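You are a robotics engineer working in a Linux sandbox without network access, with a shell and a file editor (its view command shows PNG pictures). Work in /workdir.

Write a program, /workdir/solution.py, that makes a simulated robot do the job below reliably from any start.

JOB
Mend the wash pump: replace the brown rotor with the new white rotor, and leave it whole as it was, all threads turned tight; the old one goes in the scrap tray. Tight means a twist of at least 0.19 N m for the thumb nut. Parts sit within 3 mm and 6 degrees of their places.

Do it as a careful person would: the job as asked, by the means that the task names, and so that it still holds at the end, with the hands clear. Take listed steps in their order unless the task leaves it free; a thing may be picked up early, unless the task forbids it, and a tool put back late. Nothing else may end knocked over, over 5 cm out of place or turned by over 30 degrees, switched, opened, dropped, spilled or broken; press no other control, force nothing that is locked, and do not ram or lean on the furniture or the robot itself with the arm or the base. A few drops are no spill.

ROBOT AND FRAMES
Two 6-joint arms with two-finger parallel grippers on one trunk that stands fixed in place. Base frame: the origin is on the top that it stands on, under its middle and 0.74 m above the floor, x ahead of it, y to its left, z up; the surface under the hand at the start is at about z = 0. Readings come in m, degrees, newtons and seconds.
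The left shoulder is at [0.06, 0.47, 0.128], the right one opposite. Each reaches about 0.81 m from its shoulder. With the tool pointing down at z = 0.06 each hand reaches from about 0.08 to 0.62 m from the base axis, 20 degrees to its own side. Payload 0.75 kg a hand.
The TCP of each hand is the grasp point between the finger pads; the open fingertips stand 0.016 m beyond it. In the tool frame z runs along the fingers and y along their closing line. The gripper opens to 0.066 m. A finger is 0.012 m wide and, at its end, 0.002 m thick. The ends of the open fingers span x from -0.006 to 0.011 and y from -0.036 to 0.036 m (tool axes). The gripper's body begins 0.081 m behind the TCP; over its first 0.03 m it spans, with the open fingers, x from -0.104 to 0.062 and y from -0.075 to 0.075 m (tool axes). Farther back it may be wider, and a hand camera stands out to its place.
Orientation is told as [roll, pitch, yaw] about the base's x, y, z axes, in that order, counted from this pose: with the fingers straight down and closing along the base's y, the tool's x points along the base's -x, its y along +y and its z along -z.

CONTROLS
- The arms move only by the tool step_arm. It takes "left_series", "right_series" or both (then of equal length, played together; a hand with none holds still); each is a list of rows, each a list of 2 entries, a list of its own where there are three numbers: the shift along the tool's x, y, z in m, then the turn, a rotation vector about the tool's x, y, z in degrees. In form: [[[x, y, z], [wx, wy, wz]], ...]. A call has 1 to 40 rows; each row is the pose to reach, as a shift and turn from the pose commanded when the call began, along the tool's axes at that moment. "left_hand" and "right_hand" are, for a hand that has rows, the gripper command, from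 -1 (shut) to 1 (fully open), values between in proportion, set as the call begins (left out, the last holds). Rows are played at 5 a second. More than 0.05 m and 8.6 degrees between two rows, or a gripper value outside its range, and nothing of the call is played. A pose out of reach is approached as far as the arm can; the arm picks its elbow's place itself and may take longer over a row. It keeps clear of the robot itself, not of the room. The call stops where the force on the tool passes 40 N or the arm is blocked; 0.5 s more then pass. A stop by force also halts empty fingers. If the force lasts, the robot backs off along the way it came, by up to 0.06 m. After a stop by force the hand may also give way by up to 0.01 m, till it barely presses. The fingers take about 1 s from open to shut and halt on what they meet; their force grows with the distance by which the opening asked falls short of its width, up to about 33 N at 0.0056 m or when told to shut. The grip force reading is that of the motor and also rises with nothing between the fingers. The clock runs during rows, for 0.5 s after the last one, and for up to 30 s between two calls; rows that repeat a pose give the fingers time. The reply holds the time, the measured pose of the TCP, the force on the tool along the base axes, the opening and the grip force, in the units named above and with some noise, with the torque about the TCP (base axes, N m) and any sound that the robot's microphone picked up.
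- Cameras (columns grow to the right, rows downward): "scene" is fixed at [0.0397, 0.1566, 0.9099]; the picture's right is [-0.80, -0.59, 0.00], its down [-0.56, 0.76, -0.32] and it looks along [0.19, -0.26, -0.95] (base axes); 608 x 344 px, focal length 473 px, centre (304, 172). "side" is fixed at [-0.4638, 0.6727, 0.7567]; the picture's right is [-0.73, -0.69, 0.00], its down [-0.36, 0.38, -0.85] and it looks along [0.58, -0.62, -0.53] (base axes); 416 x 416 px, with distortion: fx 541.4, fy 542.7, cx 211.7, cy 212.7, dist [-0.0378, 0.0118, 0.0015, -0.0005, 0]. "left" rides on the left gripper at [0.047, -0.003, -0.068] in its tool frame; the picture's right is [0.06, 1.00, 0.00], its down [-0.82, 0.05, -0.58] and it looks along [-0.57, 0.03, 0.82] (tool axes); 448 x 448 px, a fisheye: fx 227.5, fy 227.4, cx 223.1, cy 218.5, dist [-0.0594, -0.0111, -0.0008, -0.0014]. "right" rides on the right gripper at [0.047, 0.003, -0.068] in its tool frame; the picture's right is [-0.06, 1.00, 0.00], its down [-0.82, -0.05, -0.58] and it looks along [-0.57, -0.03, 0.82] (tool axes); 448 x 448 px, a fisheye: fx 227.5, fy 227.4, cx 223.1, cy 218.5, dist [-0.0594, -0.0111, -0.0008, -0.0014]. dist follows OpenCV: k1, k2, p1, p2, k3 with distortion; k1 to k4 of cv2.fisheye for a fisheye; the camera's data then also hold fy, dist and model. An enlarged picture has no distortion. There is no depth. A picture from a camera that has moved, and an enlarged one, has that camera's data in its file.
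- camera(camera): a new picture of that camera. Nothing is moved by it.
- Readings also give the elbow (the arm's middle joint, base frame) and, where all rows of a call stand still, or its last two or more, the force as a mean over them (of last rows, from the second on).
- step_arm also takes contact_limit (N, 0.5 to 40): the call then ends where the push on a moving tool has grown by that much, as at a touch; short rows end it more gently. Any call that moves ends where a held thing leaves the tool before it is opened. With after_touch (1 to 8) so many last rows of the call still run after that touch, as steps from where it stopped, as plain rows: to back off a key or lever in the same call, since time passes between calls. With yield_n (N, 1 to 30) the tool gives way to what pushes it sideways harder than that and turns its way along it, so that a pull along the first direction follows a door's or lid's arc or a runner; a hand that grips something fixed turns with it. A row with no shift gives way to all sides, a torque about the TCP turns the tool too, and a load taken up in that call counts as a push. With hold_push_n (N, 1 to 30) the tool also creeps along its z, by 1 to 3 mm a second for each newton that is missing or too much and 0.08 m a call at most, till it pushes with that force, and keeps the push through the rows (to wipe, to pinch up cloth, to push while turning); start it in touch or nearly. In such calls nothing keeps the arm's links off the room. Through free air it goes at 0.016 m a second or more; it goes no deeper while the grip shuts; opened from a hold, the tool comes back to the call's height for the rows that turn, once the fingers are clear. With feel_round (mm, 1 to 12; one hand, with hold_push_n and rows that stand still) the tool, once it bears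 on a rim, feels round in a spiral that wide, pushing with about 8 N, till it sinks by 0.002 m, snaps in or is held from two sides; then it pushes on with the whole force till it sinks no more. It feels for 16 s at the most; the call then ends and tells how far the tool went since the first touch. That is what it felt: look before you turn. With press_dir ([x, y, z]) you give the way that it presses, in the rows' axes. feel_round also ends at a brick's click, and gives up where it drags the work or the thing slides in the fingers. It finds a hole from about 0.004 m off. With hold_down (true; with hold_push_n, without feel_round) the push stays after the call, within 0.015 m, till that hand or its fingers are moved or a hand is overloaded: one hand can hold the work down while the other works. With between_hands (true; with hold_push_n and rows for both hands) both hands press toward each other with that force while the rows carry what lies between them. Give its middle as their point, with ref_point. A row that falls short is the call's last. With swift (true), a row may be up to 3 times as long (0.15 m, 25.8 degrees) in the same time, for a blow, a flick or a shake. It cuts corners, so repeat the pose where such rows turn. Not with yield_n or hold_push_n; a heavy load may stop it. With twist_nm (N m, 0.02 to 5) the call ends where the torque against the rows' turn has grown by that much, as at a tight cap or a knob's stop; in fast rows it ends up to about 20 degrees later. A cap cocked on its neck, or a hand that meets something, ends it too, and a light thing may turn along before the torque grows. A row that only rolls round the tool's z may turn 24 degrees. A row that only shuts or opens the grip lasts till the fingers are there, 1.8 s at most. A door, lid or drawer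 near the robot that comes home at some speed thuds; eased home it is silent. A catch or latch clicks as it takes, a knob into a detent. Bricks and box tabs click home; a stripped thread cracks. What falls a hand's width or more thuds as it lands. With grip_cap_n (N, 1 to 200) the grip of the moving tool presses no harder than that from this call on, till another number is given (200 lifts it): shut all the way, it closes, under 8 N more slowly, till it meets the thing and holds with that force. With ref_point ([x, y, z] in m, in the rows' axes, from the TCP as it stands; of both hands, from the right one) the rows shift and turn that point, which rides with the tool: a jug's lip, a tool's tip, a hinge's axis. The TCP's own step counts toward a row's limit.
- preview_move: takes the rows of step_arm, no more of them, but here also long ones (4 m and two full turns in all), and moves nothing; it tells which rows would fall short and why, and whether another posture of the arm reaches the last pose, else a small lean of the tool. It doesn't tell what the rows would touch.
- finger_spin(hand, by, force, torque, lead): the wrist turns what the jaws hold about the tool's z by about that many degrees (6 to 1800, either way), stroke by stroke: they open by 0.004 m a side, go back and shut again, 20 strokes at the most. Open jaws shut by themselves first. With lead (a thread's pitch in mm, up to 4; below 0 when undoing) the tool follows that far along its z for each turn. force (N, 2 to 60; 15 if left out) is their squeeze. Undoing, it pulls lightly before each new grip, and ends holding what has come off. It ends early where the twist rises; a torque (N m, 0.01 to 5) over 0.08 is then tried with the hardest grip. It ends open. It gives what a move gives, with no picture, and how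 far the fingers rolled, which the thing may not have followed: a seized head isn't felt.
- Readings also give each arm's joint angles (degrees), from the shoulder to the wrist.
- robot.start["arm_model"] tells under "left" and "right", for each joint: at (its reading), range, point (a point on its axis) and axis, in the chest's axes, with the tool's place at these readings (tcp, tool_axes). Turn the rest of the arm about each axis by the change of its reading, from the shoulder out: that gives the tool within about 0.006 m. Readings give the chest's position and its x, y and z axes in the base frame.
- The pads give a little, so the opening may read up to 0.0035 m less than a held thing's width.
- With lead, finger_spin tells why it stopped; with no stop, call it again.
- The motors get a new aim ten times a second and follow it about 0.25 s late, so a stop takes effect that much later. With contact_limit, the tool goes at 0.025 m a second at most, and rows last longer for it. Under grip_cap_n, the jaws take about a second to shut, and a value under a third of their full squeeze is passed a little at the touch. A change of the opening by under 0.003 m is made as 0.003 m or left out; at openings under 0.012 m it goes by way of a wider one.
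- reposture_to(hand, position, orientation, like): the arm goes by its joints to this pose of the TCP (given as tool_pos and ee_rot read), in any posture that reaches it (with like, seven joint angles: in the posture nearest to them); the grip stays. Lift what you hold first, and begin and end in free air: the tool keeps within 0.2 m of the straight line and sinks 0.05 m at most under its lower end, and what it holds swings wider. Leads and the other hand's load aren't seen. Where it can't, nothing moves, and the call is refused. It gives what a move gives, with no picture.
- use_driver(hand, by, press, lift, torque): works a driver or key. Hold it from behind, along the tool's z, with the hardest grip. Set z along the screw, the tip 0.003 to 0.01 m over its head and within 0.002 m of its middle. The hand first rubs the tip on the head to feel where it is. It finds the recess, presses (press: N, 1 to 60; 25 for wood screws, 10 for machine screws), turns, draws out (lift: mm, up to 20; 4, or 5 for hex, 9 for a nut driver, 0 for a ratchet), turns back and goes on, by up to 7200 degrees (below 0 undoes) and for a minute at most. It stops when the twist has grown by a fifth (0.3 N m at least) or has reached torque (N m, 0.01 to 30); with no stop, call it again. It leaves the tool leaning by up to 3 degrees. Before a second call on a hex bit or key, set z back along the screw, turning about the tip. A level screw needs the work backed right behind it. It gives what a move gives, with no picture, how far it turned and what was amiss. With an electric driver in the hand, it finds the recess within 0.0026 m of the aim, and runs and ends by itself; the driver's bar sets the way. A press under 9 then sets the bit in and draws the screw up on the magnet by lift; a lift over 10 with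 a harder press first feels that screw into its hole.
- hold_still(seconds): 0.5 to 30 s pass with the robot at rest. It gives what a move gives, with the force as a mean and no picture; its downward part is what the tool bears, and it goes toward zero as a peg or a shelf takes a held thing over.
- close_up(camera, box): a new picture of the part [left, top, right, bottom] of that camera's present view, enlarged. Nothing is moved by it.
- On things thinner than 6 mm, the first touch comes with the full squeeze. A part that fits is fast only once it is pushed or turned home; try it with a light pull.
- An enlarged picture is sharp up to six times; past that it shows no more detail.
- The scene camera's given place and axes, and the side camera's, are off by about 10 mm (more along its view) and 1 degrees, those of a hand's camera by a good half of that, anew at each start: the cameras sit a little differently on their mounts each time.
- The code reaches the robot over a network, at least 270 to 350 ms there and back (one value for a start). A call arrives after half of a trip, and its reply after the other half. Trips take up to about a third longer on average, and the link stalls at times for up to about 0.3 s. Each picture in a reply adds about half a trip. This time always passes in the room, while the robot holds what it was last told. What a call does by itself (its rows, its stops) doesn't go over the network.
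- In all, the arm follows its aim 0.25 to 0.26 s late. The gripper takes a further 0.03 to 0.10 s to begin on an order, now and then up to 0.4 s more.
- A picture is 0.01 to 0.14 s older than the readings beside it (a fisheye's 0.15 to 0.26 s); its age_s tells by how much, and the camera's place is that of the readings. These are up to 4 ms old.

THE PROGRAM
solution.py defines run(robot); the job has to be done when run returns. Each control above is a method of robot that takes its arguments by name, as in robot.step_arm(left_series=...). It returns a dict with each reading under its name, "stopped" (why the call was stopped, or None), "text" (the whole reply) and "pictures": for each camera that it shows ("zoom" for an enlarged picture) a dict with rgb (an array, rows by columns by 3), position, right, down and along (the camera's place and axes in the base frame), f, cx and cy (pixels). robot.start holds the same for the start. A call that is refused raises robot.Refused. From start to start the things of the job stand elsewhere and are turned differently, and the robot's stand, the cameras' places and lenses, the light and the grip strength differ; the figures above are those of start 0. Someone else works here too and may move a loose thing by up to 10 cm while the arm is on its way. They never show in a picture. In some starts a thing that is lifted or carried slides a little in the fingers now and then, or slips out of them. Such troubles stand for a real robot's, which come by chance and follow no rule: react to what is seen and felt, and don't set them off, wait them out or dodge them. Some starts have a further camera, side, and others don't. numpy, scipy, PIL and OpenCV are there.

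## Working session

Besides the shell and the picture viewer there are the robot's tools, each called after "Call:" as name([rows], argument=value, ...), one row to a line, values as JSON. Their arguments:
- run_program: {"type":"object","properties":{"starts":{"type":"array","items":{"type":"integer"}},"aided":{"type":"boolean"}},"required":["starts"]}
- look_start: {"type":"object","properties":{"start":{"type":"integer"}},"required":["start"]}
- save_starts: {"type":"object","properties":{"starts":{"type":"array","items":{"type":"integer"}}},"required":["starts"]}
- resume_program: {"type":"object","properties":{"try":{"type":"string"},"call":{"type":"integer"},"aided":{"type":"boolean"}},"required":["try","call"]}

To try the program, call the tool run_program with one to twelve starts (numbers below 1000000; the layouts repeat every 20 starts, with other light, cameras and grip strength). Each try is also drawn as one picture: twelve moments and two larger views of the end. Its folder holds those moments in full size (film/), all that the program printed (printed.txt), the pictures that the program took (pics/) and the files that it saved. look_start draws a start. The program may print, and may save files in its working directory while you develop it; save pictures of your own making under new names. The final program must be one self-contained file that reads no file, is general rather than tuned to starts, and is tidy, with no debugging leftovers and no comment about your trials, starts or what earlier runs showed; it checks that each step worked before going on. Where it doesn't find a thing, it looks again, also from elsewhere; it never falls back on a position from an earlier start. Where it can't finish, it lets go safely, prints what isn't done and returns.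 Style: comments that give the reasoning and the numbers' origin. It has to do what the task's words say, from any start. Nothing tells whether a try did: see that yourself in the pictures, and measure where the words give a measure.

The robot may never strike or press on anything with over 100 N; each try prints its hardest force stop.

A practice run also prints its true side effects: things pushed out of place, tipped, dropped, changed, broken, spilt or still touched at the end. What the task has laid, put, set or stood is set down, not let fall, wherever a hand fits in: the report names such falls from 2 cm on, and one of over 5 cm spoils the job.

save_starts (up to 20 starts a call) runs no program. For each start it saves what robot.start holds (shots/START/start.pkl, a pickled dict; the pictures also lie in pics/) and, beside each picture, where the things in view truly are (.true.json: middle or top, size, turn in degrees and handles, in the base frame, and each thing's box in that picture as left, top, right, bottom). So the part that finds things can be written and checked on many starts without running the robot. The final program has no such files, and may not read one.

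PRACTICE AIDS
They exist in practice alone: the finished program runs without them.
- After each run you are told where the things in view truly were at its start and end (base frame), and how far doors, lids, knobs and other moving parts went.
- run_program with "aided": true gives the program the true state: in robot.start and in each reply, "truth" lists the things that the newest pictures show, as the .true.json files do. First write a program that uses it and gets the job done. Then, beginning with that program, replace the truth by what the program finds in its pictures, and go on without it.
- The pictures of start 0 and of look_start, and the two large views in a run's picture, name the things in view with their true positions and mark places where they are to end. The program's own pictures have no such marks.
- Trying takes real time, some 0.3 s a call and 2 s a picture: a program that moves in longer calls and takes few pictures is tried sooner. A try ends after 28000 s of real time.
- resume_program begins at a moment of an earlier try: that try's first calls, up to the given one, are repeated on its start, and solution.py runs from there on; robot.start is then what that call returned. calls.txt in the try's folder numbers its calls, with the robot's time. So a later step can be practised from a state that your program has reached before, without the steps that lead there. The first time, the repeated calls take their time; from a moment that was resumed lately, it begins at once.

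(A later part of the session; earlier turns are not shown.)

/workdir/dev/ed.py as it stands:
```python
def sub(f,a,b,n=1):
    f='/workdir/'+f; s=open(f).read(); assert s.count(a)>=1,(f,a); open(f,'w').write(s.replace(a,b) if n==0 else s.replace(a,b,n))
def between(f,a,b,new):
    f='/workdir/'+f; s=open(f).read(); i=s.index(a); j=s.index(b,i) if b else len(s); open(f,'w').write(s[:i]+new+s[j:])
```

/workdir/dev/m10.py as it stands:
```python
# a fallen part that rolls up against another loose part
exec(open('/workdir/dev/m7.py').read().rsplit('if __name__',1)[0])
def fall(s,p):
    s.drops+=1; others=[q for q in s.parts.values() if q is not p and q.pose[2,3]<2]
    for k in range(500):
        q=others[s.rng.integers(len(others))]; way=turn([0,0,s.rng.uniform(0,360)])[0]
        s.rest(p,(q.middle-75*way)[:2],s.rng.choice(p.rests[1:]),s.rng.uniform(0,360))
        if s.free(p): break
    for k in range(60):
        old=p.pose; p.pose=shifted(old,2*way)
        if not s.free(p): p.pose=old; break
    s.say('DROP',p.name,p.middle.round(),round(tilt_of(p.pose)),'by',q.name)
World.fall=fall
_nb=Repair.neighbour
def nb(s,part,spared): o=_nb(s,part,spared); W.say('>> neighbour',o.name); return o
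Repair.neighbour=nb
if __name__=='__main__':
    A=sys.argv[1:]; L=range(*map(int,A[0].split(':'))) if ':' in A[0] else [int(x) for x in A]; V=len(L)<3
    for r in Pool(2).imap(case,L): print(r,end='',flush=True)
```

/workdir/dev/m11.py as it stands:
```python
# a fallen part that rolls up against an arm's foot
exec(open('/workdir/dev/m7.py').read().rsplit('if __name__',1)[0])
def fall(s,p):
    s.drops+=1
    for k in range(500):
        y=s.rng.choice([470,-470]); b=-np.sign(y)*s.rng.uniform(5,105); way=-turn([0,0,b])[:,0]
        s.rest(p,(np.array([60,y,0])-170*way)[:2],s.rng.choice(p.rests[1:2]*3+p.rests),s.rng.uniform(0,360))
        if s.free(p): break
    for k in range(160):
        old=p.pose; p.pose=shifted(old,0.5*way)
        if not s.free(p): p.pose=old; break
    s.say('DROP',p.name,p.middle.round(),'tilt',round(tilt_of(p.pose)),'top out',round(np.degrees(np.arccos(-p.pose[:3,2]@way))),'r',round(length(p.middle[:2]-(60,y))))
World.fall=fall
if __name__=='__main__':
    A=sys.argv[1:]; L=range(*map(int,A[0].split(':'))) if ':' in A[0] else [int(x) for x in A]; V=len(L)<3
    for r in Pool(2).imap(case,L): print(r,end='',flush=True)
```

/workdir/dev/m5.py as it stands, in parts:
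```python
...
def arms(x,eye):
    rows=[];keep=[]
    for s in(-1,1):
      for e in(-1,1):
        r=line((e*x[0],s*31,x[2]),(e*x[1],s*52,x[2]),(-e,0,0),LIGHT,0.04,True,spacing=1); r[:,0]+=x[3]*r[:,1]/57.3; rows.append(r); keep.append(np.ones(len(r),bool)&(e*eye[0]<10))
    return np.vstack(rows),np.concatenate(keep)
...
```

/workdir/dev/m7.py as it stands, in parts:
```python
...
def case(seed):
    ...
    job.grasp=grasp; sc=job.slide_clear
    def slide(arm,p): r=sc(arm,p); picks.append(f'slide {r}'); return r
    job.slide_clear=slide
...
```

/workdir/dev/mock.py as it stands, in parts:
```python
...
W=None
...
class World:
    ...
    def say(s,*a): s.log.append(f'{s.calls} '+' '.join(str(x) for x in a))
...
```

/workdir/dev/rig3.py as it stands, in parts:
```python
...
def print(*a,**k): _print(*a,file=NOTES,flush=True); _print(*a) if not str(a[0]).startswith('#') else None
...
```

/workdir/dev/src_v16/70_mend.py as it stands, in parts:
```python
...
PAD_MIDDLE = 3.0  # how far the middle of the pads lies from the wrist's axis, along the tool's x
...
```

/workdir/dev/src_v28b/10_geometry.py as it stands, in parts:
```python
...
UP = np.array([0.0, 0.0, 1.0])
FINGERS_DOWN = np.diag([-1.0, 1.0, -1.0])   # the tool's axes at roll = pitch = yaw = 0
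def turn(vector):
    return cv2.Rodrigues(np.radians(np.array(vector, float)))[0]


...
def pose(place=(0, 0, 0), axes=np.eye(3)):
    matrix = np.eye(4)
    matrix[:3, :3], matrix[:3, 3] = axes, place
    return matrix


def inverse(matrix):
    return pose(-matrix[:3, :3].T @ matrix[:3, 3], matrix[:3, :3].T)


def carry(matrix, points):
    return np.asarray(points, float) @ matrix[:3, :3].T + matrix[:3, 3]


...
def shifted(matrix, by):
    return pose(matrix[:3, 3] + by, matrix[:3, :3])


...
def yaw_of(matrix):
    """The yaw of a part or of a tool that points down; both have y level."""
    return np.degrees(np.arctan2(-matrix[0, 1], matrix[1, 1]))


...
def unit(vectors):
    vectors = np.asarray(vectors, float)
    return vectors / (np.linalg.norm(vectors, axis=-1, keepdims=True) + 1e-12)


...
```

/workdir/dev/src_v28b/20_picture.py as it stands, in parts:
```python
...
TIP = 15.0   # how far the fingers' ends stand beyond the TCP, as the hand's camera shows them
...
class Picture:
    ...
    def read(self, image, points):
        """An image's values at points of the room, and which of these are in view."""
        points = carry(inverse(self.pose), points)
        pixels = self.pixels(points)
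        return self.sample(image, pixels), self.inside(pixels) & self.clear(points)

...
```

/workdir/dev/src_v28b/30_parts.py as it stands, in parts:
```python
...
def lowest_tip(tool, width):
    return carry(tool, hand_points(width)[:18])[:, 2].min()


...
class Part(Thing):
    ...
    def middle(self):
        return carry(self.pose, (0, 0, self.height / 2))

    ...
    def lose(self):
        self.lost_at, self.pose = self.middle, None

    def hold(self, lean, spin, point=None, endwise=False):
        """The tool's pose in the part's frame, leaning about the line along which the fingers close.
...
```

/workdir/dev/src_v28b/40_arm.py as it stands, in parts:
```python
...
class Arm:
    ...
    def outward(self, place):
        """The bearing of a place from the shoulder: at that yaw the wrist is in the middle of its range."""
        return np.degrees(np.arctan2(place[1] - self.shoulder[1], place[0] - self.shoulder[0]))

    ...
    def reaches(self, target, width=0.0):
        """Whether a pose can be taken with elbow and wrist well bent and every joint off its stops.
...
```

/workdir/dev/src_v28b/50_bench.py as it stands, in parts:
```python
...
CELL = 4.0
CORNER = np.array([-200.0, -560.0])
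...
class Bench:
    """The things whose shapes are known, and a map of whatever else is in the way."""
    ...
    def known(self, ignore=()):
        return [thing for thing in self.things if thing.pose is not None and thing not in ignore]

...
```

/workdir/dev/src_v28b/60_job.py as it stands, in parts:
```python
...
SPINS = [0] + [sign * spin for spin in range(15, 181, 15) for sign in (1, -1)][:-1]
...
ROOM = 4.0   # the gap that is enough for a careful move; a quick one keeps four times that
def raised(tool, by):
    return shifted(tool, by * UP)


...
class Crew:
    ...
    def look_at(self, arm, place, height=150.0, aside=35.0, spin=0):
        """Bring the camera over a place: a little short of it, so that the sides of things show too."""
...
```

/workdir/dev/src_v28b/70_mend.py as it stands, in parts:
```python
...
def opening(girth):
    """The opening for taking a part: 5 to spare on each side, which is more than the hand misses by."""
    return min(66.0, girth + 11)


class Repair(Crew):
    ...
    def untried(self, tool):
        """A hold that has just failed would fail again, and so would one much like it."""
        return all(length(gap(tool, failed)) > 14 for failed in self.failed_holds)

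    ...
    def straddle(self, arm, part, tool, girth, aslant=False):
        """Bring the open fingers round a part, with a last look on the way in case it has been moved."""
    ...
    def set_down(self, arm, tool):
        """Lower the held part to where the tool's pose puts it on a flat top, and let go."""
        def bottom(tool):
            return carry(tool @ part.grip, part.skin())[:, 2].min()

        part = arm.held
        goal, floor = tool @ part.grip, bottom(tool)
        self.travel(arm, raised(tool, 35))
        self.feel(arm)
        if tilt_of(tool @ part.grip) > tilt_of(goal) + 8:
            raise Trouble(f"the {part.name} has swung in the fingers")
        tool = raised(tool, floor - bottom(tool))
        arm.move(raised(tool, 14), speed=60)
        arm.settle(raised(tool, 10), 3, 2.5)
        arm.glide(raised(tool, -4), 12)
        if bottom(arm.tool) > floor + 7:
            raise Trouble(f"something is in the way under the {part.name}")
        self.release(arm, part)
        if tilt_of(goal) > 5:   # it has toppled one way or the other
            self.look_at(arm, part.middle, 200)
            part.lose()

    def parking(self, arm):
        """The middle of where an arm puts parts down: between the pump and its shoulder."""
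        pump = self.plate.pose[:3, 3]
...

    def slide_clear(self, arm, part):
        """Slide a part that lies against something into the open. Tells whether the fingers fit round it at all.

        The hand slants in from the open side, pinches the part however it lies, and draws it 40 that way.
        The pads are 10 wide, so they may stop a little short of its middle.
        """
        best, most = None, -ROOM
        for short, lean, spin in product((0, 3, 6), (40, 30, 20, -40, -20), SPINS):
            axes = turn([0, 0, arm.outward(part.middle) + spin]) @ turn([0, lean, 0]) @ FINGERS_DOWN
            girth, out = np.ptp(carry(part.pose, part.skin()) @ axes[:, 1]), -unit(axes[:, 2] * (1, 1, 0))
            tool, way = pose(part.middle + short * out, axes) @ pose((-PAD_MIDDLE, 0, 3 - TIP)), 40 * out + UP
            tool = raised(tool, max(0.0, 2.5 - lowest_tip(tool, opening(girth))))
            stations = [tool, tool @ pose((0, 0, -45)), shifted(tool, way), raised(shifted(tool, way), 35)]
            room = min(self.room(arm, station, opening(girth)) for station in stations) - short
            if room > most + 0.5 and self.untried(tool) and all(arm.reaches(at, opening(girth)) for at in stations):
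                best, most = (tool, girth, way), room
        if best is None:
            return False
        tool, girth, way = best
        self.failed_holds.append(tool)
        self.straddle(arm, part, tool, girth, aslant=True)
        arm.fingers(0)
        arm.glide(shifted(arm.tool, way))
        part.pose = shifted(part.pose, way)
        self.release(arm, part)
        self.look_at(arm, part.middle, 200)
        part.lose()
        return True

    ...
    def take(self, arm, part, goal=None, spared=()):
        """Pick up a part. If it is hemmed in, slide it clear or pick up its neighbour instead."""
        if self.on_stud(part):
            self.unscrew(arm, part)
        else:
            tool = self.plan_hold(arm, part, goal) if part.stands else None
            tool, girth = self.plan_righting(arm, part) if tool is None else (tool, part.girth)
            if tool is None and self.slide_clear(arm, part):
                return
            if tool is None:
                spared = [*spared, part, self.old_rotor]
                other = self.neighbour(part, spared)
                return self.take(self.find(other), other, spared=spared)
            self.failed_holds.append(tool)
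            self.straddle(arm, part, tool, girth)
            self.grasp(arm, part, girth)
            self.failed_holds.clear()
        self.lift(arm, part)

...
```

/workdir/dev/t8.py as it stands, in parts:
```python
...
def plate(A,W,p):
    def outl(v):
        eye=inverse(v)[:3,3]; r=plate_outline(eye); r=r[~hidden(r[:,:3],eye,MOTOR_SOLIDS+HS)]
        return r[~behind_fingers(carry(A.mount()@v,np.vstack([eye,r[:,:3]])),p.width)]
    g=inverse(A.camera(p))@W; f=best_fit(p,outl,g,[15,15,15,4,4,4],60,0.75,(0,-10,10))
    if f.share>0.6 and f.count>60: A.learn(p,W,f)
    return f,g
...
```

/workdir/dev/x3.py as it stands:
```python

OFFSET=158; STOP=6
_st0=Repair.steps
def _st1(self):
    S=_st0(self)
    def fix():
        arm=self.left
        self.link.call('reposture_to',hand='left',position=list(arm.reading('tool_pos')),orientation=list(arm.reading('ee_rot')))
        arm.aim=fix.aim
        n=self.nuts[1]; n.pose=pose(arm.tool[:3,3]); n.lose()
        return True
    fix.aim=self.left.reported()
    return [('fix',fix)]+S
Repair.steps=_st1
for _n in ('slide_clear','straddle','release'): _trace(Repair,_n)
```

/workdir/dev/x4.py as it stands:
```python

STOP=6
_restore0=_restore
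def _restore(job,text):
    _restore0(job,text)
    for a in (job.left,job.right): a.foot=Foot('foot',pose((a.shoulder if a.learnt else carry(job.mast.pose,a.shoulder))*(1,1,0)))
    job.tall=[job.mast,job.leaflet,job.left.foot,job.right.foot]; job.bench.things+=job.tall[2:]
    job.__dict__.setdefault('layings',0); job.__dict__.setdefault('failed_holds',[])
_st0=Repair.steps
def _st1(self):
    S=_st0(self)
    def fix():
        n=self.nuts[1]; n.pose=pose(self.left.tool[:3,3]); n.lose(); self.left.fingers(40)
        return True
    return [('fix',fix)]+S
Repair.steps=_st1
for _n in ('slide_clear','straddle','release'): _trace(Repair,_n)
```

```bash
cd /workdir && python - <<'E'
exec(open('dev/ed.py').read())
between('src/70_mend.py','''    def slide_clear(self''','''        self.failed_holds.append(tool)
        self.straddle(arm, part, tool, girth, aslant=True)''','''    def plan_slide(self, arm, part):
        """How to pinch a part however it lies: the tool's pose, the width there, and the way to draw it.

        The hand slants in from the open side and goes back 40 that way. The pads are 10 wide, so
        they may stop a little short of the part's middle.
        """
        best, most, skin = None, -ROOM, carry(part.pose, part.skin())
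        for short, lean, spin in product((0, 3, 6), (40, 30, 20, -40, -20), SPINS):
            axes = turn([0, 0, arm.outward(part.middle) + spin]) @ turn([0, lean, 0]) @ FINGERS_DOWN
            girth, out = np.ptp(skin @ axes[:, 1]), -unit(axes[:, 2] * (1, 1, 0))
            tool, way = pose(part.middle + short * out, axes) @ pose((-PAD_MIDDLE, 0, 3 - TIP)), 40 * out + UP
            tool, width = raised(tool, max(0.0, 2.5 - lowest_tip(tool, opening(girth)))), opening(girth)
            stations = [tool, tool @ pose((0, 0, -45)), shifted(tool, way), raised(shifted(tool, way), 35)]
            load = carry(inverse(tool), skin + ROOM * UP)   # the bench under it is not in its way
            rooms = [self.bench.room(arm, stations[2], width, [part], load)]
            room = min(rooms + [self.room(arm, station, width) for station in stations]) - short
            if room > most + 0.5 and self.untried(tool) and all(arm.reaches(station, width) for station in stations):
                best, most = (tool, girth, way), room
        return best

    def slide(self, arm, part, tool, girth, way):
        """Slide a part that lies against something into the open, where it has to be looked at anew."""
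''')
sub('src/70_mend.py','''        self.look_at(arm, part.middle, 200)
        part.lose()
        return True

    def neighbour''','''        self.look_at(arm, part.middle, 200)
        part.lose()

    def neighbour''')
sub('src/70_mend.py','''            if tool is None and self.slide_clear(arm, part):
                return
''','''            if tool is None and (plan := self.plan_slide(arm, part)):
                return self.slide(arm, part, *plan)
''')
E
grep -n "slide_clear" dev/*.py | grep -v solution_ | cut -c1-220; awk 'length>120{print FILENAME": "FNR}' src/*.py; cat /tmp/m7.txt | cut -c1-160
```

```text
dev/m7.py:18:    job.grasp=grasp; sc=job.slide_clear
dev/m7.py:20:    job.slide_clear=slide
dev/x3.py:15:for _n in ('slide_clear','straddle','release'): _trace(Repair,_n)
dev/x4.py:17:for _n in ('slide_clear','straddle','release'): _trace(Repair,_n)
0 ok cpu 6 2 DROP white rotor [296. 124.  23.] 0 [('l', 34, 0)]
1 ok cpu 41 2 DROP housing [102. -56.  32.] 140 [('r', 58, 138), ('r', 16, 98)]
2 ok cpu 7 2 DROP white rotor [ 68. 299.  15.] 75 [('l', 34, 38)]
3 ok cpu 8 2 DROP brown rotor [226. 242.  23.] 0 [('l', 34, 0)]
4 ok cpu 7 2 DROP brown rotor [186.  68.  23.] 0 [('r', 34, 0)]
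5 ok cpu 8 2 DROP brown rotor [184. -21.  23.] 0 [('r', 34, 0)]
6 ok cpu 42 2 DROP housing [292. 142.  28.] 180 [('l', 58, 146), ('l', 29, 46)]
7 ok cpu 8 2 DROP white rotor [153. -14.  15.] 75 [('r', 34, 54)]
8 ok cpu 9 2 DROP brown rotor [186. 105.  23.] 0 [('l', 34, 0)]
9 ok cpu 23 2 DROP housing [284.  18.  32.] 140 [('l', 58, 138), ('l', 16, 98)]
10 ok cpu 7 2 DROP brown rotor [ 270. -131.   23.] 0 [('r', 34, 0)]
11 ok cpu 18 2 DROP first thumb nut [380. 295.  12.] 90 [('l', 24, 50)]
12 ok cpu 21 2 DROP diffuser ring [103. -41.  13.] 180 [('r', 46, 142), ('r', 46, 58)]
      !! hit block take>straddle -10.2
      !! hit block take>grasp -8.2
13 ok cpu 10 2 DROP white rotor [236.  -5.  23.] 0 [('r', 34, 0)]
14 ok cpu 18 2 DROP first thumb nut [254. 238.   7.] 180 [('l', 24, 134), ('l', 24, 46)]
15 ok cpu 10 2 DROP white rotor [148. 103.  15.] 75 [('l', 34, 38)]
16 ok cpu 19 2 DROP diffuser ring [ 11. 207.  23.] 90 [('l', 46, 46)]
17 ok cpu 8 2 DROP brown rotor [294.  -4.  23.] 0 [('r', 34, 0)]
18 ok cpu 7 2 DROP white rotor [254.  57.  23.] 0 [('l', 34, 0)]
19 ok cpu 21 2 DROP diffuser ring [158.  96.  13.] 180 [('l', 46, 134), ('l', 46, 78)]
20 ok cpu 18 2 DROP white rotor [358. 143.  23.] 180 [('l', 34, 138), ('l', 34, 46)]
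21 ok cpu 29 2 DROP second thumb nut [222. -57.   7.] 180 [('r', 24, 146), ('r', 24, 62)]
22 ok cpu 23 2 DROP brown rotor [206. -90.  23.] 180 [('r', 34, 162), ('r', 34, 42)]
23 ok cpu 22 2 DROP first thumb nut [253. 167.   7.] 180 [('l', 24, 134), ('l', 24, 46)]
```

```bash
cd /workdir && kill -- -$(cat /tmp/bash_jobs.1000/ab6622daa7ce/pid); python - <<'E'
exec(open('dev/ed.py').read())
sub('src/70_mend.py','''                best, most = (tool, girth, way), room
        return best
''','''                best, most = (tool, girth, way), room
            if most >= ROOM:
                break
        return best
''')
E
sed -n 18,20p dev/m7.py; sed -i 's/job.slide_clear/job.plan_slide/g' dev/m7.py; sed -i "s/'slide_clear'/'slide'/" dev/x3.py dev/x4.py; sed -i "s/f'slide {r}'/f'slide {bool(r)}'/" dev/m7.py; sed -n 18,20p dev/m7.py
```

```text
    job.grasp=grasp; sc=job.slide_clear
    def slide(arm,p): r=sc(arm,p); picks.append(f'slide {r}'); return r
    job.slide_clear=slide
    job.grasp=grasp; sc=job.plan_slide
    def slide(arm,p): r=sc(arm,p); picks.append(f'slide {bool(r)}'); return r
    job.plan_slide=slide
```

```bash
cd /workdir && export OMP_NUM_THREADS=1 && (python dev/m10.py 3 23 30 > /tmp/m10b.txt 2>&1; K=1 python dev/m11.py 0:40 > /tmp/m11.txt 2>&1;  python dev/m7.py 24:70 > /tmp/m7.txt 2>&1; echo done)
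```

```text
Still running in the background as job /tmp/bash_jobs.1000/d931263d80d7 (pid 14263).
```

```bash
for f in /tmp/m10b.txt /tmp/m11.txt /tmp/m7.txt; do echo $f; grep -c " ok " $f; grep -v " ok " $f | cut -c1-170 | head -30; done; cat /tmp/m10b.txt | cut -c1-200
```

```text
/tmp/m10b.txt
3
      26 >> neighbour white rotor
      !! hit block park>set_down -5.0
      !! hit mast take>straddle -6.9
      !! hit second thumb nut take>straddle -6.3
      !! hit white rotor take>straddle -4.9
      !! hit white rotor take>grasp -6.7
      !! hit mast take>lift -7.3
      !! hit second thumb nut take>lift -4.5
      !! hit white rotor take>lift -6.4
      !! hit white rotor take>straddle>travel -4.5
      !! hit white rotor take>grasp -5.8
      !! hit white rotor take>lift -6.9
/tmp/m11.txt
38
      !! hit tray park>set_down -5.9
      !! hit bench park>set_down -6.5
      !! hit bench park>set_down -4.9
9 FAIL cpu 325 2 DROP second thumb nut [157. 405.   7.] tilt 180 top out 90 r 117 ['slide True', ('l', 24, 134), 'slide False', ('l', 24, 0), 'slide False', 'slide False'
      32 set second thumb nut [191. 383.   7.] 180 -> 180
      62 set second thumb nut [152.  80.  12.] 95 -> 90
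      102 set first thumb nut [152. 176.   7.] 0 -> 0
      118 >> there is no room to take the second thumb nut; trying again
      132 >> there is no room to take the second thumb nut; trying again
      146 STOP there is no room to take the second thumb nut
      !! hit bench park>set_down -5.6
      !! hit bench park>set_down -5.6
      !! hit bench park>set_down>release -5.6
      !! hit bench park>set_down -4.7
33 FAIL cpu 24 2 DROP second thumb nut [ 113. -371.   12.] tilt 90 top out 175 r 112 ['slide False', 'slide False', 'slide False']
      20 >> there is no room to take the second thumb nut; trying again
      32 >> there is no room to take the second thumb nut; trying again
      44 STOP there is no room to take the second thumb nut
      !! hit bench park>set_down -5.7
/tmp/m7.txt
13
24 FAIL cpu 287 2 DROP housing [175.  19.  27.] 120 ['slide True', 'slide True', 'slide True']
      26 set housing [164. -20.  27.] 120 -> 120
      50 set housing [156.  19.  27.] 120 -> 120
      130 >> the housing is nowhere to be seen; trying again
      186 >> the housing is nowhere to be seen; trying again
      242 STOP the housing is nowhere to be seen
      !! hit motor take>straddle -9.5
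      !! hit motor take>lift -6.5
3 ok cpu 53 2 DROP brown rotor [93. 86. 15.] 75 by white rotor ['slide False', ('l', 34, 0), ('r', 34, 78), ('r', 34, 50)]
      26 >> neighbour white rotor
      !! hit block park>set_down -5.0
23 ok cpu 25 2 DROP first thumb nut [102.  41.  12.] 90 by white rotor [('l', 24, 78)]
      !! hit mast take>straddle -6.9
      !! hit second thumb nut take>straddle -6.3
      !! hit white rotor take>straddle -4.9
      !! hit white rotor take>grasp -6.7
      !! hit mast take>lift -7.3
      !! hit second thumb nut take>lift -4.5
      !! hit white rotor take>lift -6.4
30 ok cpu 45 2 DROP first thumb nut [ 67. -45.   7.] 180 by white rotor [('r', 24, 134), ('l', 24, 46)]
      !! hit white rotor take>straddle>travel -4.5
      !! hit white rotor take>grasp -5.8
      !! hit white rotor take>lift -6.9
```

```bash
cd /workdir && head -8 dev/mock.py | cut -c1-200; head -5 dev/tools.py | cut -c1-200; cat dev/m7.py | cut -c1-240; cat /tmp/m7.txt | cut -c1-160
```

```text
# kinematic dry run with mocked vision: tests the planning and the recovery logic
exec(open('/workdir/dev/tools.py').read())
import traceback,time,io,contextlib
from types import SimpleNamespace as NS
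from multiprocessing import Pool
W=None
def note(*a): pass
def _cyl(a,b,r,n=48):
import json,glob,os,sys,pickle
for f in sorted(glob.glob('/workdir/src/*.py')): exec(compile(open(f).read(),f,'exec'))
np.set_printoptions(precision=2,suppress=True,linewidth=200)
def rundir(run): return glob.glob(f'/workdir/runs/{int(run):03d}_*')[0] if not str(run).startswith('/') else run
def raw(run,n):
# one fallen part, to be stood up on bare bench
exec(open('/workdir/dev/mock.py').read().split("if __name__")[0])
def case(seed):
    global W
    rng=np.random.default_rng(seed); layout=seed%20; W=World(layout,seed,0); W.roll=0.7; job=Repair(W); t=time.process_time()
    job.plate.pose=job.motor.pose=W.plate.pose; job.leaflet.pose=W.leaflet.pose; job.tray=find_tray(NS(pose=raised(W.tray.pose,500)))
    order=job.nuts+[job.housing,job.ring,job.old_rotor,job.new_rotor]; k=rng.integers(6); k=int(os.environ.get('K',k)); part=order[k]
    for p in order: p.pose=W.parts[p.name].pose
    for a in(job.left,job.right): a.learnt=True
    for y in(-200,200): job.bench.survey(NS(pose=pose((200,y,400))))
    for a in(job.left,job.right): a.move(job.rest_pose(a))
    for p in order[:min(k,4)]:
        p.pose=W.parts[p.name].pose=upright(job.bench.free_places(p,job.parking(job.left),35)[0]); job.bench.survey(NS(pose=pose((200,200,400))))
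    if k==5: job.old_rotor.pose=W.parts['brown rotor'].pose=upright(job.tray)
    job.working=job.arm_for(part,part.middle); W.fall(W.parts[part.name]); part.lose(); picks=[]
    g=job.grasp
    def grasp(arm,p,girth): g(arm,p,girth); picks.append((arm.side[0],round(girth),round(p.lean)))
    job.grasp=grasp; sc=job.plan_slide
    def slide(arm,p): r=sc(arm,p); picks.append(f'slide {bool(r)}'); return r
    job.plan_slide=slide
    class O:
        def write(s,x): x.strip() and W.say('>>',x)
    ok=True
    with contextlib.redirect_stdout(O()):
        try: job.persist(lambda:job.move_part(part,lambda p:p.stands and p.pose[2,3]<5 and any(type(x) is tuple for x in picks)))
        except Trouble as e: ok=False; W.say('STOP',e)
    return f'{seed} {"ok" if ok else "FAIL"} cpu {time.process_time()-t:.0f} {W.log[0]} {picks}\n'+''.join('      '+l+'\n' for l in W.log[1:] if '>>' in l or not ok or V)+''.join(f'      !! {k} {v:.1f}\n' for k,v in W.hits.items())
if __name__=='__main__':
    A=sys.argv[1:]; L=range(*map(int,A[0].split(':'))) if ':' in A[0] else [int(x) for x in A]; V=len(L)<3
    for r in Pool(2).imap(case,L): print(r,end='',flush=True)
24 FAIL cpu 287 2 DROP housing [175.  19.  27.] 120 ['slide True', 'slide True', 'slide True']
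      26 set housing [164. -20.  27.] 120 -> 120
      50 set housing [156.  19.  27.] 120 -> 120
      130 >> the housing is nowhere to be seen; trying again
      186 >> the housing is nowhere to be seen; trying again
      242 STOP the housing is nowhere to be seen
25 ok cpu 10 2 DROP diffuser ring [246. 181.  12.] 0 [('l', 46, 12)]
26 ok cpu 8 2 DROP white rotor [ 245. -171.   15.] 75 [('r', 34, 38)]
27 ok cpu 20 2 DROP first thumb nut [326. 117.   7.] 180 [('l', 24, 134), ('l', 24, 46)]
28 ok cpu 49 2 DROP diffuser ring [399.   9.  12.] 0 [('l', 46, 12)]
29 ok cpu 13 2 DROP white rotor [ 367. -135.   23.] 0 [('r', 34, 35)]
30 ok cpu 13 2 DROP first thumb nut [341. 115.  12.] 90 [('l', 24, 46)]
31 ok cpu 17 2 DROP diffuser ring [290.  -3.  13.] 180 [('l', 46, 134), ('l', 46, 46)]
32 ok cpu 29 2 DROP white rotor [360. -29.  15.] 75 [('r', 19, 106), ('r', 34, 82), ('r', 34, 78), ('r', 34, 58)]
      !! hit motor take>straddle -9.5
      !! hit motor take>lift -6.5
33 ok cpu 19 2 DROP white rotor [79. 10. 23.] 180 [('l', 34, 134), ('l', 34, 38)]
34 ok cpu 20 2 DROP first thumb nut [286. 217.   7.] 180 [('l', 24, 134), ('l', 24, 46)]
35 ok cpu 30 2 DROP first thumb nut [294. 206.   7.] 180 [('l', 24, 134), ('l', 24, 46)]
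36 ok cpu 64 2 DROP housing [ 46. 115.  31.] 135 [('l', 58, 174), ('l', 16, 90)]
37 ok cpu 7 2 DROP first thumb nut [314. 183.   7.] 0 [('l', 24, 12)]
```

```bash
cd /workdir && export OMP_NUM_THREADS=1; sed -i "s#glob.glob('/workdir/src/\*.py')#glob.glob(os.environ.get('SRC','/workdir/src')+'/*.py')#" dev/tools.py; sed -i "s/sc=job.plan_slide/sc=getattr(job,'plan_slide',None)/" dev/m7.py; grep -n "Foot" dev/mock.py | cut -c1-200; SRC=/workdir/dev/src_v27 timeout 400 python dev/m7.py 24 2>&1 | tail -12 | cut -c1-200
```

```text
24 FAIL cpu 62 2 DROP housing [175.  19.  27.] 120 []
      18 >> there is no room to take the housing; trying again
      30 >> there is no room to take the housing; trying again
      42 STOP there is no room to take the housing
```

```bash
cd /workdir && export OMP_NUM_THREADS=1; cat > /tmp/d24.py <<'E'
exec(open('/workdir/dev/m7.py').read().rsplit('if __name__',1)[0])
_sl=Repair.slide; N=[0]
def sl(s,arm,part,tool,girth,way):
    W.say('>> slide',arm.side,tool[:3,3].round(),tool[:3,2],round(girth),way.round()); _sl(s,arm,part,tool,girth,way)
    W.say('>> after',W.parts[part.name].middle.round(),arm.width,W.arms[arm.side].held); N[0]+=1
    if N[0]==3: raise KeyboardInterrupt
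Repair.slide=sl
V=True
try: print(case(24))
except KeyboardInterrupt: print('\n'.join(W.log))
print(W.plate.pose[:3,3],W.parts['white rotor'].middle,W.tray.pose[:3,3])
E
timeout 550 python /tmp/d24.py | cut -c1-220 | head -40
```

```text
2 DROP housing [175.  19.  27.] 120
18 >> slide left [173.  12.  37.] [ 0.09  0.33 -0.94] 81 [-11. -39.   1.]
26 set housing [164. -20.  27.] 120 -> 120
28 >> after [164. -20.  27.] 66.0 None
42 >> slide left [164. -19.  39.] [ 0.07 -0.33 -0.94] 71 [-8. 39.  1.]
50 set housing [156.  19.  27.] 120 -> 120
52 >> after [156.  19.  27.] 66.0 None
65 >> slide left [156.  12.  37.] [ 0.02  0.34 -0.94] 72 [ -2. -40.   1.]
74 >> after [159. -29. 147.] 63.2 <__main__.Housing object at 0x7fcf14ded160>
[270.  80.   0.] [381. 216.  23.] [ 314. -162.    0.]
```

```bash
cd /workdir && export OMP_NUM_THREADS=1; python - <<'E'
exec(open('dev/ed.py').read())
sub('src/70_mend.py','''            tool, way = pose(part.middle + short * out, axes)''','''            if girth > 58:   # the fingers could not open round it, nor let go
                continue
            tool, way = pose(part.middle + short * out, axes)''')
E
sed -n '/def plan_slide/,/def neighbour/p' src/70_mend.py; cat /tmp/m7.txt | cut -c1-160 | tail -n +20
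```

```text
    def plan_slide(self, arm, part):
        """How to pinch a part however it lies: the tool's pose, the width there, and the way to draw it.

        The hand slants in from the open side and goes back 40 that way. The pads are 10 wide, so
        they may stop a little short of the part's middle.
        """
        best, most, skin = None, -ROOM, carry(part.pose, part.skin())
        for short, lean, spin in product((0, 3, 6), (40, 30, 20, -40, -20), SPINS):
            axes = turn([0, 0, arm.outward(part.middle) + spin]) @ turn([0, lean, 0]) @ FINGERS_DOWN
            girth, out = np.ptp(skin @ axes[:, 1]), -unit(axes[:, 2] * (1, 1, 0))
            if girth > 58:   # the fingers could not open round it, nor let go
                continue
            tool, way = pose(part.middle + short * out, axes) @ pose((-PAD_MIDDLE, 0, 3 - TIP)), 40 * out + UP
            tool, width = raised(tool, max(0.0, 2.5 - lowest_tip(tool, opening(girth)))), opening(girth)
            stations = [tool, tool @ pose((0, 0, -45)), shifted(tool, way), raised(shifted(tool, way), 35)]
            load = carry(inverse(tool), skin + ROOM * UP)   # the bench under it is not in its way
            rooms = [self.bench.room(arm, stations[2], width, [part], load)]
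            room = min(rooms + [self.room(arm, station, width) for station in stations]) - short
            if room > most + 0.5 and self.untried(tool) and all(arm.reaches(station, width) for station in stations):
                best, most = (tool, girth, way), room
            if most >= ROOM:
                break
        return best

    def slide(self, arm, part, tool, girth, way):
        """Slide a part that lies against something into the open, where it has to be looked at anew."""
        self.failed_holds.append(tool)
        self.straddle(arm, part, tool, girth, aslant=True)
        arm.fingers(0)
        arm.glide(shifted(arm.tool, way))
        part.pose = shifted(part.pose, way)
        self.release(arm, part)
        self.look_at(arm, part.middle, 200)
        part.lose()

    def neighbour(self, part, spared):
36 ok cpu 64 2 DROP housing [ 46. 115.  31.] 135 [('l', 58, 174), ('l', 16, 90)]
37 ok cpu 7 2 DROP first thumb nut [314. 183.   7.] 0 [('l', 24, 12)]
38 FAIL cpu 32 2 DROP second thumb nut [ 145. -103.   12.] 90 ['slide False', 'slide False', 'slide False']
      23 >> there is no room to take the second thumb nut; trying again
      37 >> there is no room to take the second thumb nut; trying again
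      51 STOP there is no room to take the second thumb nut
39 ok cpu 32 2 DROP white rotor [131.  -2.  23.] 180 [('r', 34, 134), ('r', 34, 78), ('r', 34, 54)]
40 ok cpu 14 2 DROP diffuser ring [72. 83. 12.] 0 [('l', 46, 24)]
41 ok cpu 12 2 DROP diffuser ring [142. 215.  23.] 90 [('l', 46, 82)]
42 ok cpu 36 2 DROP first thumb nut [82. 73.  7.] 180 [('l', 24, 146), ('l', 24, 62)]
43 ok cpu 35 2 DROP diffuser ring [264. -60.  12.] 180 [('r', 46, 142), ('l', 46, 90), ('l', 46, 46)]
44 ok cpu 32 2 DROP brown rotor [474. 186.  15.] 75 [('l', 46, 90), ('r', 34, 42)]
      !! hit bench park>set_down -5.2
      !! hit brown rotor park>set_down>release -5.3
45 ok cpu 10 2 DROP white rotor [200. -12.  15.] 75 [('r', 34, 38)]
46 ok cpu 26 2 DROP diffuser ring [326.  30.  13.] 180 [('l', 46, 158), ('l', 46, 58)]
47 ok cpu 7 2 DROP first thumb nut [153. 167.   7.] 0 [('l', 24, 0)]
48 ok cpu 20 2 DROP first thumb nut [334. 334.   7.] 180 [('l', 24, 134), ('l', 24, 46)]
49 ok cpu 16 2 DROP first thumb nut [314.  84.   7.] 0 [('l', 24, 30)]
50 ok cpu 28 2 DROP brown rotor [78.  8. 15.] 75 [('l', 19, 98), ('r', 34, 54)]
```

```bash
cd /workdir && export OMP_NUM_THREADS=1; grep -c " ok " /tmp/m7.txt; grep FAIL /tmp/m7.txt | cut -c1-170; cat > /tmp/d38.py <<'E'
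exec(open('/workdir/dev/'+os.environ['M']+'.py').read().rsplit('if __name__',1)[0]) if (os:=__import__('os')) else 0
_ps=Repair.plan_slide
def ps(s,arm,part):
    r=_ps(s,arm,part)
    if r is None:
        print('arm',arm.side,part.middle.round(),'axis',part.pose[:3,2],file=sys.stderr)
        for t in W.bench.things: print(t.name,t.pose[:3,3].round(),round(yaw_of(t.pose)),file=sys.stderr)
        print('tray',W.tray.pose[:3,3],file=sys.stderr)
        c=np.rint((part.middle[:2]-CORNER)/CELL).astype(int); H=s.bench.heights[c[0]-12:c[0]+13,c[1]-12:c[1]+13]
        print('\n'.join(''.join('#' if x else '.' for x in row) for row in H),file=sys.stderr)
        level=np.degrees(np.arctan2(part.pose[2,1],part.pose[2,0]))
        for lean in (46,60,90,-90,-60,-46):
            T=part.pose@part.hold(lean,level+180*(lean>0))
            print(lean,T[:3,2].round(2),round(s.room(arm,T,35),1),arm.reaches(T),arm.reaches(T@pose((0,0,-90))),{t.name:round(Bench.room(NS(heights=s.bench.heights*0,known=lambda ig:[t]),arm,T,35),1) for t in s.bench.known() if Bench.room(NS(heights=s.bench.heights*0,known=lambda ig:[t]),arm,T,35)<2},file=sys.stderr)
        raise KeyboardInterrupt
    return r
Repair.plan_slide=ps
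V=True
try: print(case(int(sys.argv[1])))
except KeyboardInterrupt: print('\n'.join(W.log))
E
(M=m7 timeout 550 python /tmp/d38.py 38 > /tmp/a.txt 2>&1 &  K=1 M=m11 timeout 550 python /tmp/d38.py 9 > /tmp/b.txt 2>&1; wait); cut -c1-200 /tmp/a.txt /tmp/b.txt
```

```text
43
24 FAIL cpu 287 2 DROP housing [175.  19.  27.] 120 ['slide True', 'slide True', 'slide True']
38 FAIL cpu 32 2 DROP second thumb nut [ 145. -103.   12.] 90 ['slide False', 'slide False', 'slide False']
65 FAIL cpu 39 2 DROP second thumb nut [327. -45.  12.] 90 ['slide False', 'slide False', 'slide False']
arm right [ 145. -103.   12.] axis [-0.93  0.36  0.  ]
plate [170. 130.   0.] 0
motor [170. 130.   0.] 0
mast [0. 0. 0.] 0
leaflet [424. 150.   0.] 0
tray [ 214. -132.    0.] -108
foot [ 60. 470.   0.] 0
foot [  60. -470.    0.] 0
first thumb nut [184. 304.   0.] 0
second thumb nut [ 151. -106.   12.] -111
housing [170. 130.  58.] 0
diffuser ring [170. 130.  58.] 0
brown rotor [170. 130.  32.] 0
white rotor [198.  21.   0.] 0
block [ 115. -165.    0.] 90
tray [ 214. -132.    0.]
.........................
###########..............
############.............
############.............
###########..............
############.............
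############.............
###########..............
###########..............
############.............
############.............
###########..............
.........................
.........................
###......................
######...................
#########................
############.............
###############..........
##################.......
#####################....
########################.
#########################
#########################
#########################
46 [ 0.65 -0.25 -0.72] -34.2 True True {'plate': np.float64(-3.3), 'motor': np.float64(-3.3), 'mast': np.float64(-34.2), 'leaflet': np.float64(-3.3), 'foot': np.float64(-3.3), 'first thumb nut': np.fl
60 [ 0.47 -0.18 -0.87] -24.5 True True {'mast': np.float64(-24.0)}
90 [ 0.  0. -1.] -23.8 True True {}
-90 [ 0.  0. -1.] -23.8 True True {}
-60 [ 0.47 -0.18 -0.87] -25.4 True True {}
-46 [ 0.65 -0.25 -0.72] -27.9 True True {'mast': np.float64(-27.9)}
2 DROP second thumb nut [ 145. -103.   12.] 90
arm right [152.  80.  12.] axis [-0.53 -0.85  0.  ]
plate [169. -20.   0.] 0
motor [169. -20.   0.] 0
mast [0. 0. 0.] 0
leaflet [363. -82.   0.] 13
tray [ 235. -247.    0.] -86
foot [ 60. 470.   0.] 0
foot [  60. -470.    0.] 0
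first thumb nut [184. 144.   0.] 0
second thumb nut [156.  86.  12.] -32
housing [169. -20.  58.] 0
diffuser ring [169. -20.  58.] 0
brown rotor [169. -20.  32.] 0
white rotor [ 274. -123.    0.] 0
block [ 114. -165.    0.] 90
tray [ 235. -247.    0.]
.........................
.........................
.........................
.........................
.........................
.........................
.........................
.........................
.........................
.........................
.........................
.........................
.........................
.........................
.........................
.........................
.........................
.........................
.........................
.........................
.........................
.........................
.........................
.........................
.........................
46 [ 0.37  0.59 -0.72] -34.2 True True {'plate': np.float64(-12.9), 'motor': np.float64(-12.7), 'mast': np.float64(-34.2), 'leaflet': np.float64(-3.3), 'foot': np.float64(-3.3), 'first thumb nut': np.
60 [ 0.26  0.43 -0.87] -30.3 True True {'motor': np.float64(-11.1), 'mast': np.float64(-30.3), 'housing': np.float64(-23.2), 'diffuser ring': np.float64(-17.8), 'brown rotor': np.float64(-12.8)}
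90 [-0.  0. -1.] -17.4 True True {'motor': np.float64(-9.1), 'mast': np.float64(-4.0), 'housing': np.float64(-17.4)}
-90 [-0.  0. -1.] -7.6 True True {'motor': np.float64(-5.6), 'housing': np.float64(-7.6)}
-60 [ 0.26  0.43 -0.87] -22.8 True True {'motor': np.float64(-9.6), 'mast': np.float64(-16.0), 'housing': np.float64(-22.8), 'diffuser ring': np.float64(-18.2), 'brown rotor': np.float64(-13.2)}
-46 [ 0.37  0.59 -0.72] -27.2 True True {'plate': np.float64(2.0), 'motor': np.float64(-14.0), 'mast': np.float64(-27.2), 'housing': np.float64(-20.8), 'diffuser ring': np.float64(-18.9), 'brown rotor
2 DROP second thumb nut [157. 405.   7.] tilt 180 top out 90 r 117
32 set second thumb nut [191. 383.   7.] 180 -> 180
62 set second thumb nut [152.  80.  12.] 95 -> 90
```

```bash
cd /workdir && rm -rf dev/src_v28 && cp -r src dev/src_v28 && cat src/*.py > solution.py && python -c "import ast;ast.parse(open('solution.py').read())" && python -m pyflakes solution.py 2>&1 | head; awk 'length>120' solution.py; wc -l solution.py; grep -n -i -E "open\(|pickle|truth|start [0-9]|trial |debug" solution.py; ls runs | sed 's/.*start//' | sort -n | uniq | tr '\n' ' '; ps aux | grep "dev/m" | grep -v grep
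```

```text
python3.13: No module named pyflakes
2191 solution.py
1192:            trial = camera @ pose(eye + (spot - eye) * (height - eye[2]) / (spot - eye)[2], axes)
0 1 2 3 4 5 6 7 8 9 10 11 12 13 14 15 16 17 18 19 20 21 22 23 24 26 28 29 31 33 36 37 40 41 42 45 47 50 51 52 54 55 56 59 60 61 62 63 65 67 69 70 72 74 75 76 80 84 86 88 90 91 93 94 96 97 98 99 100 101 102 103 104 105 106 107 108 109 110 111 201 203 206 208 209 210 211 214 215 217 218 219 
```

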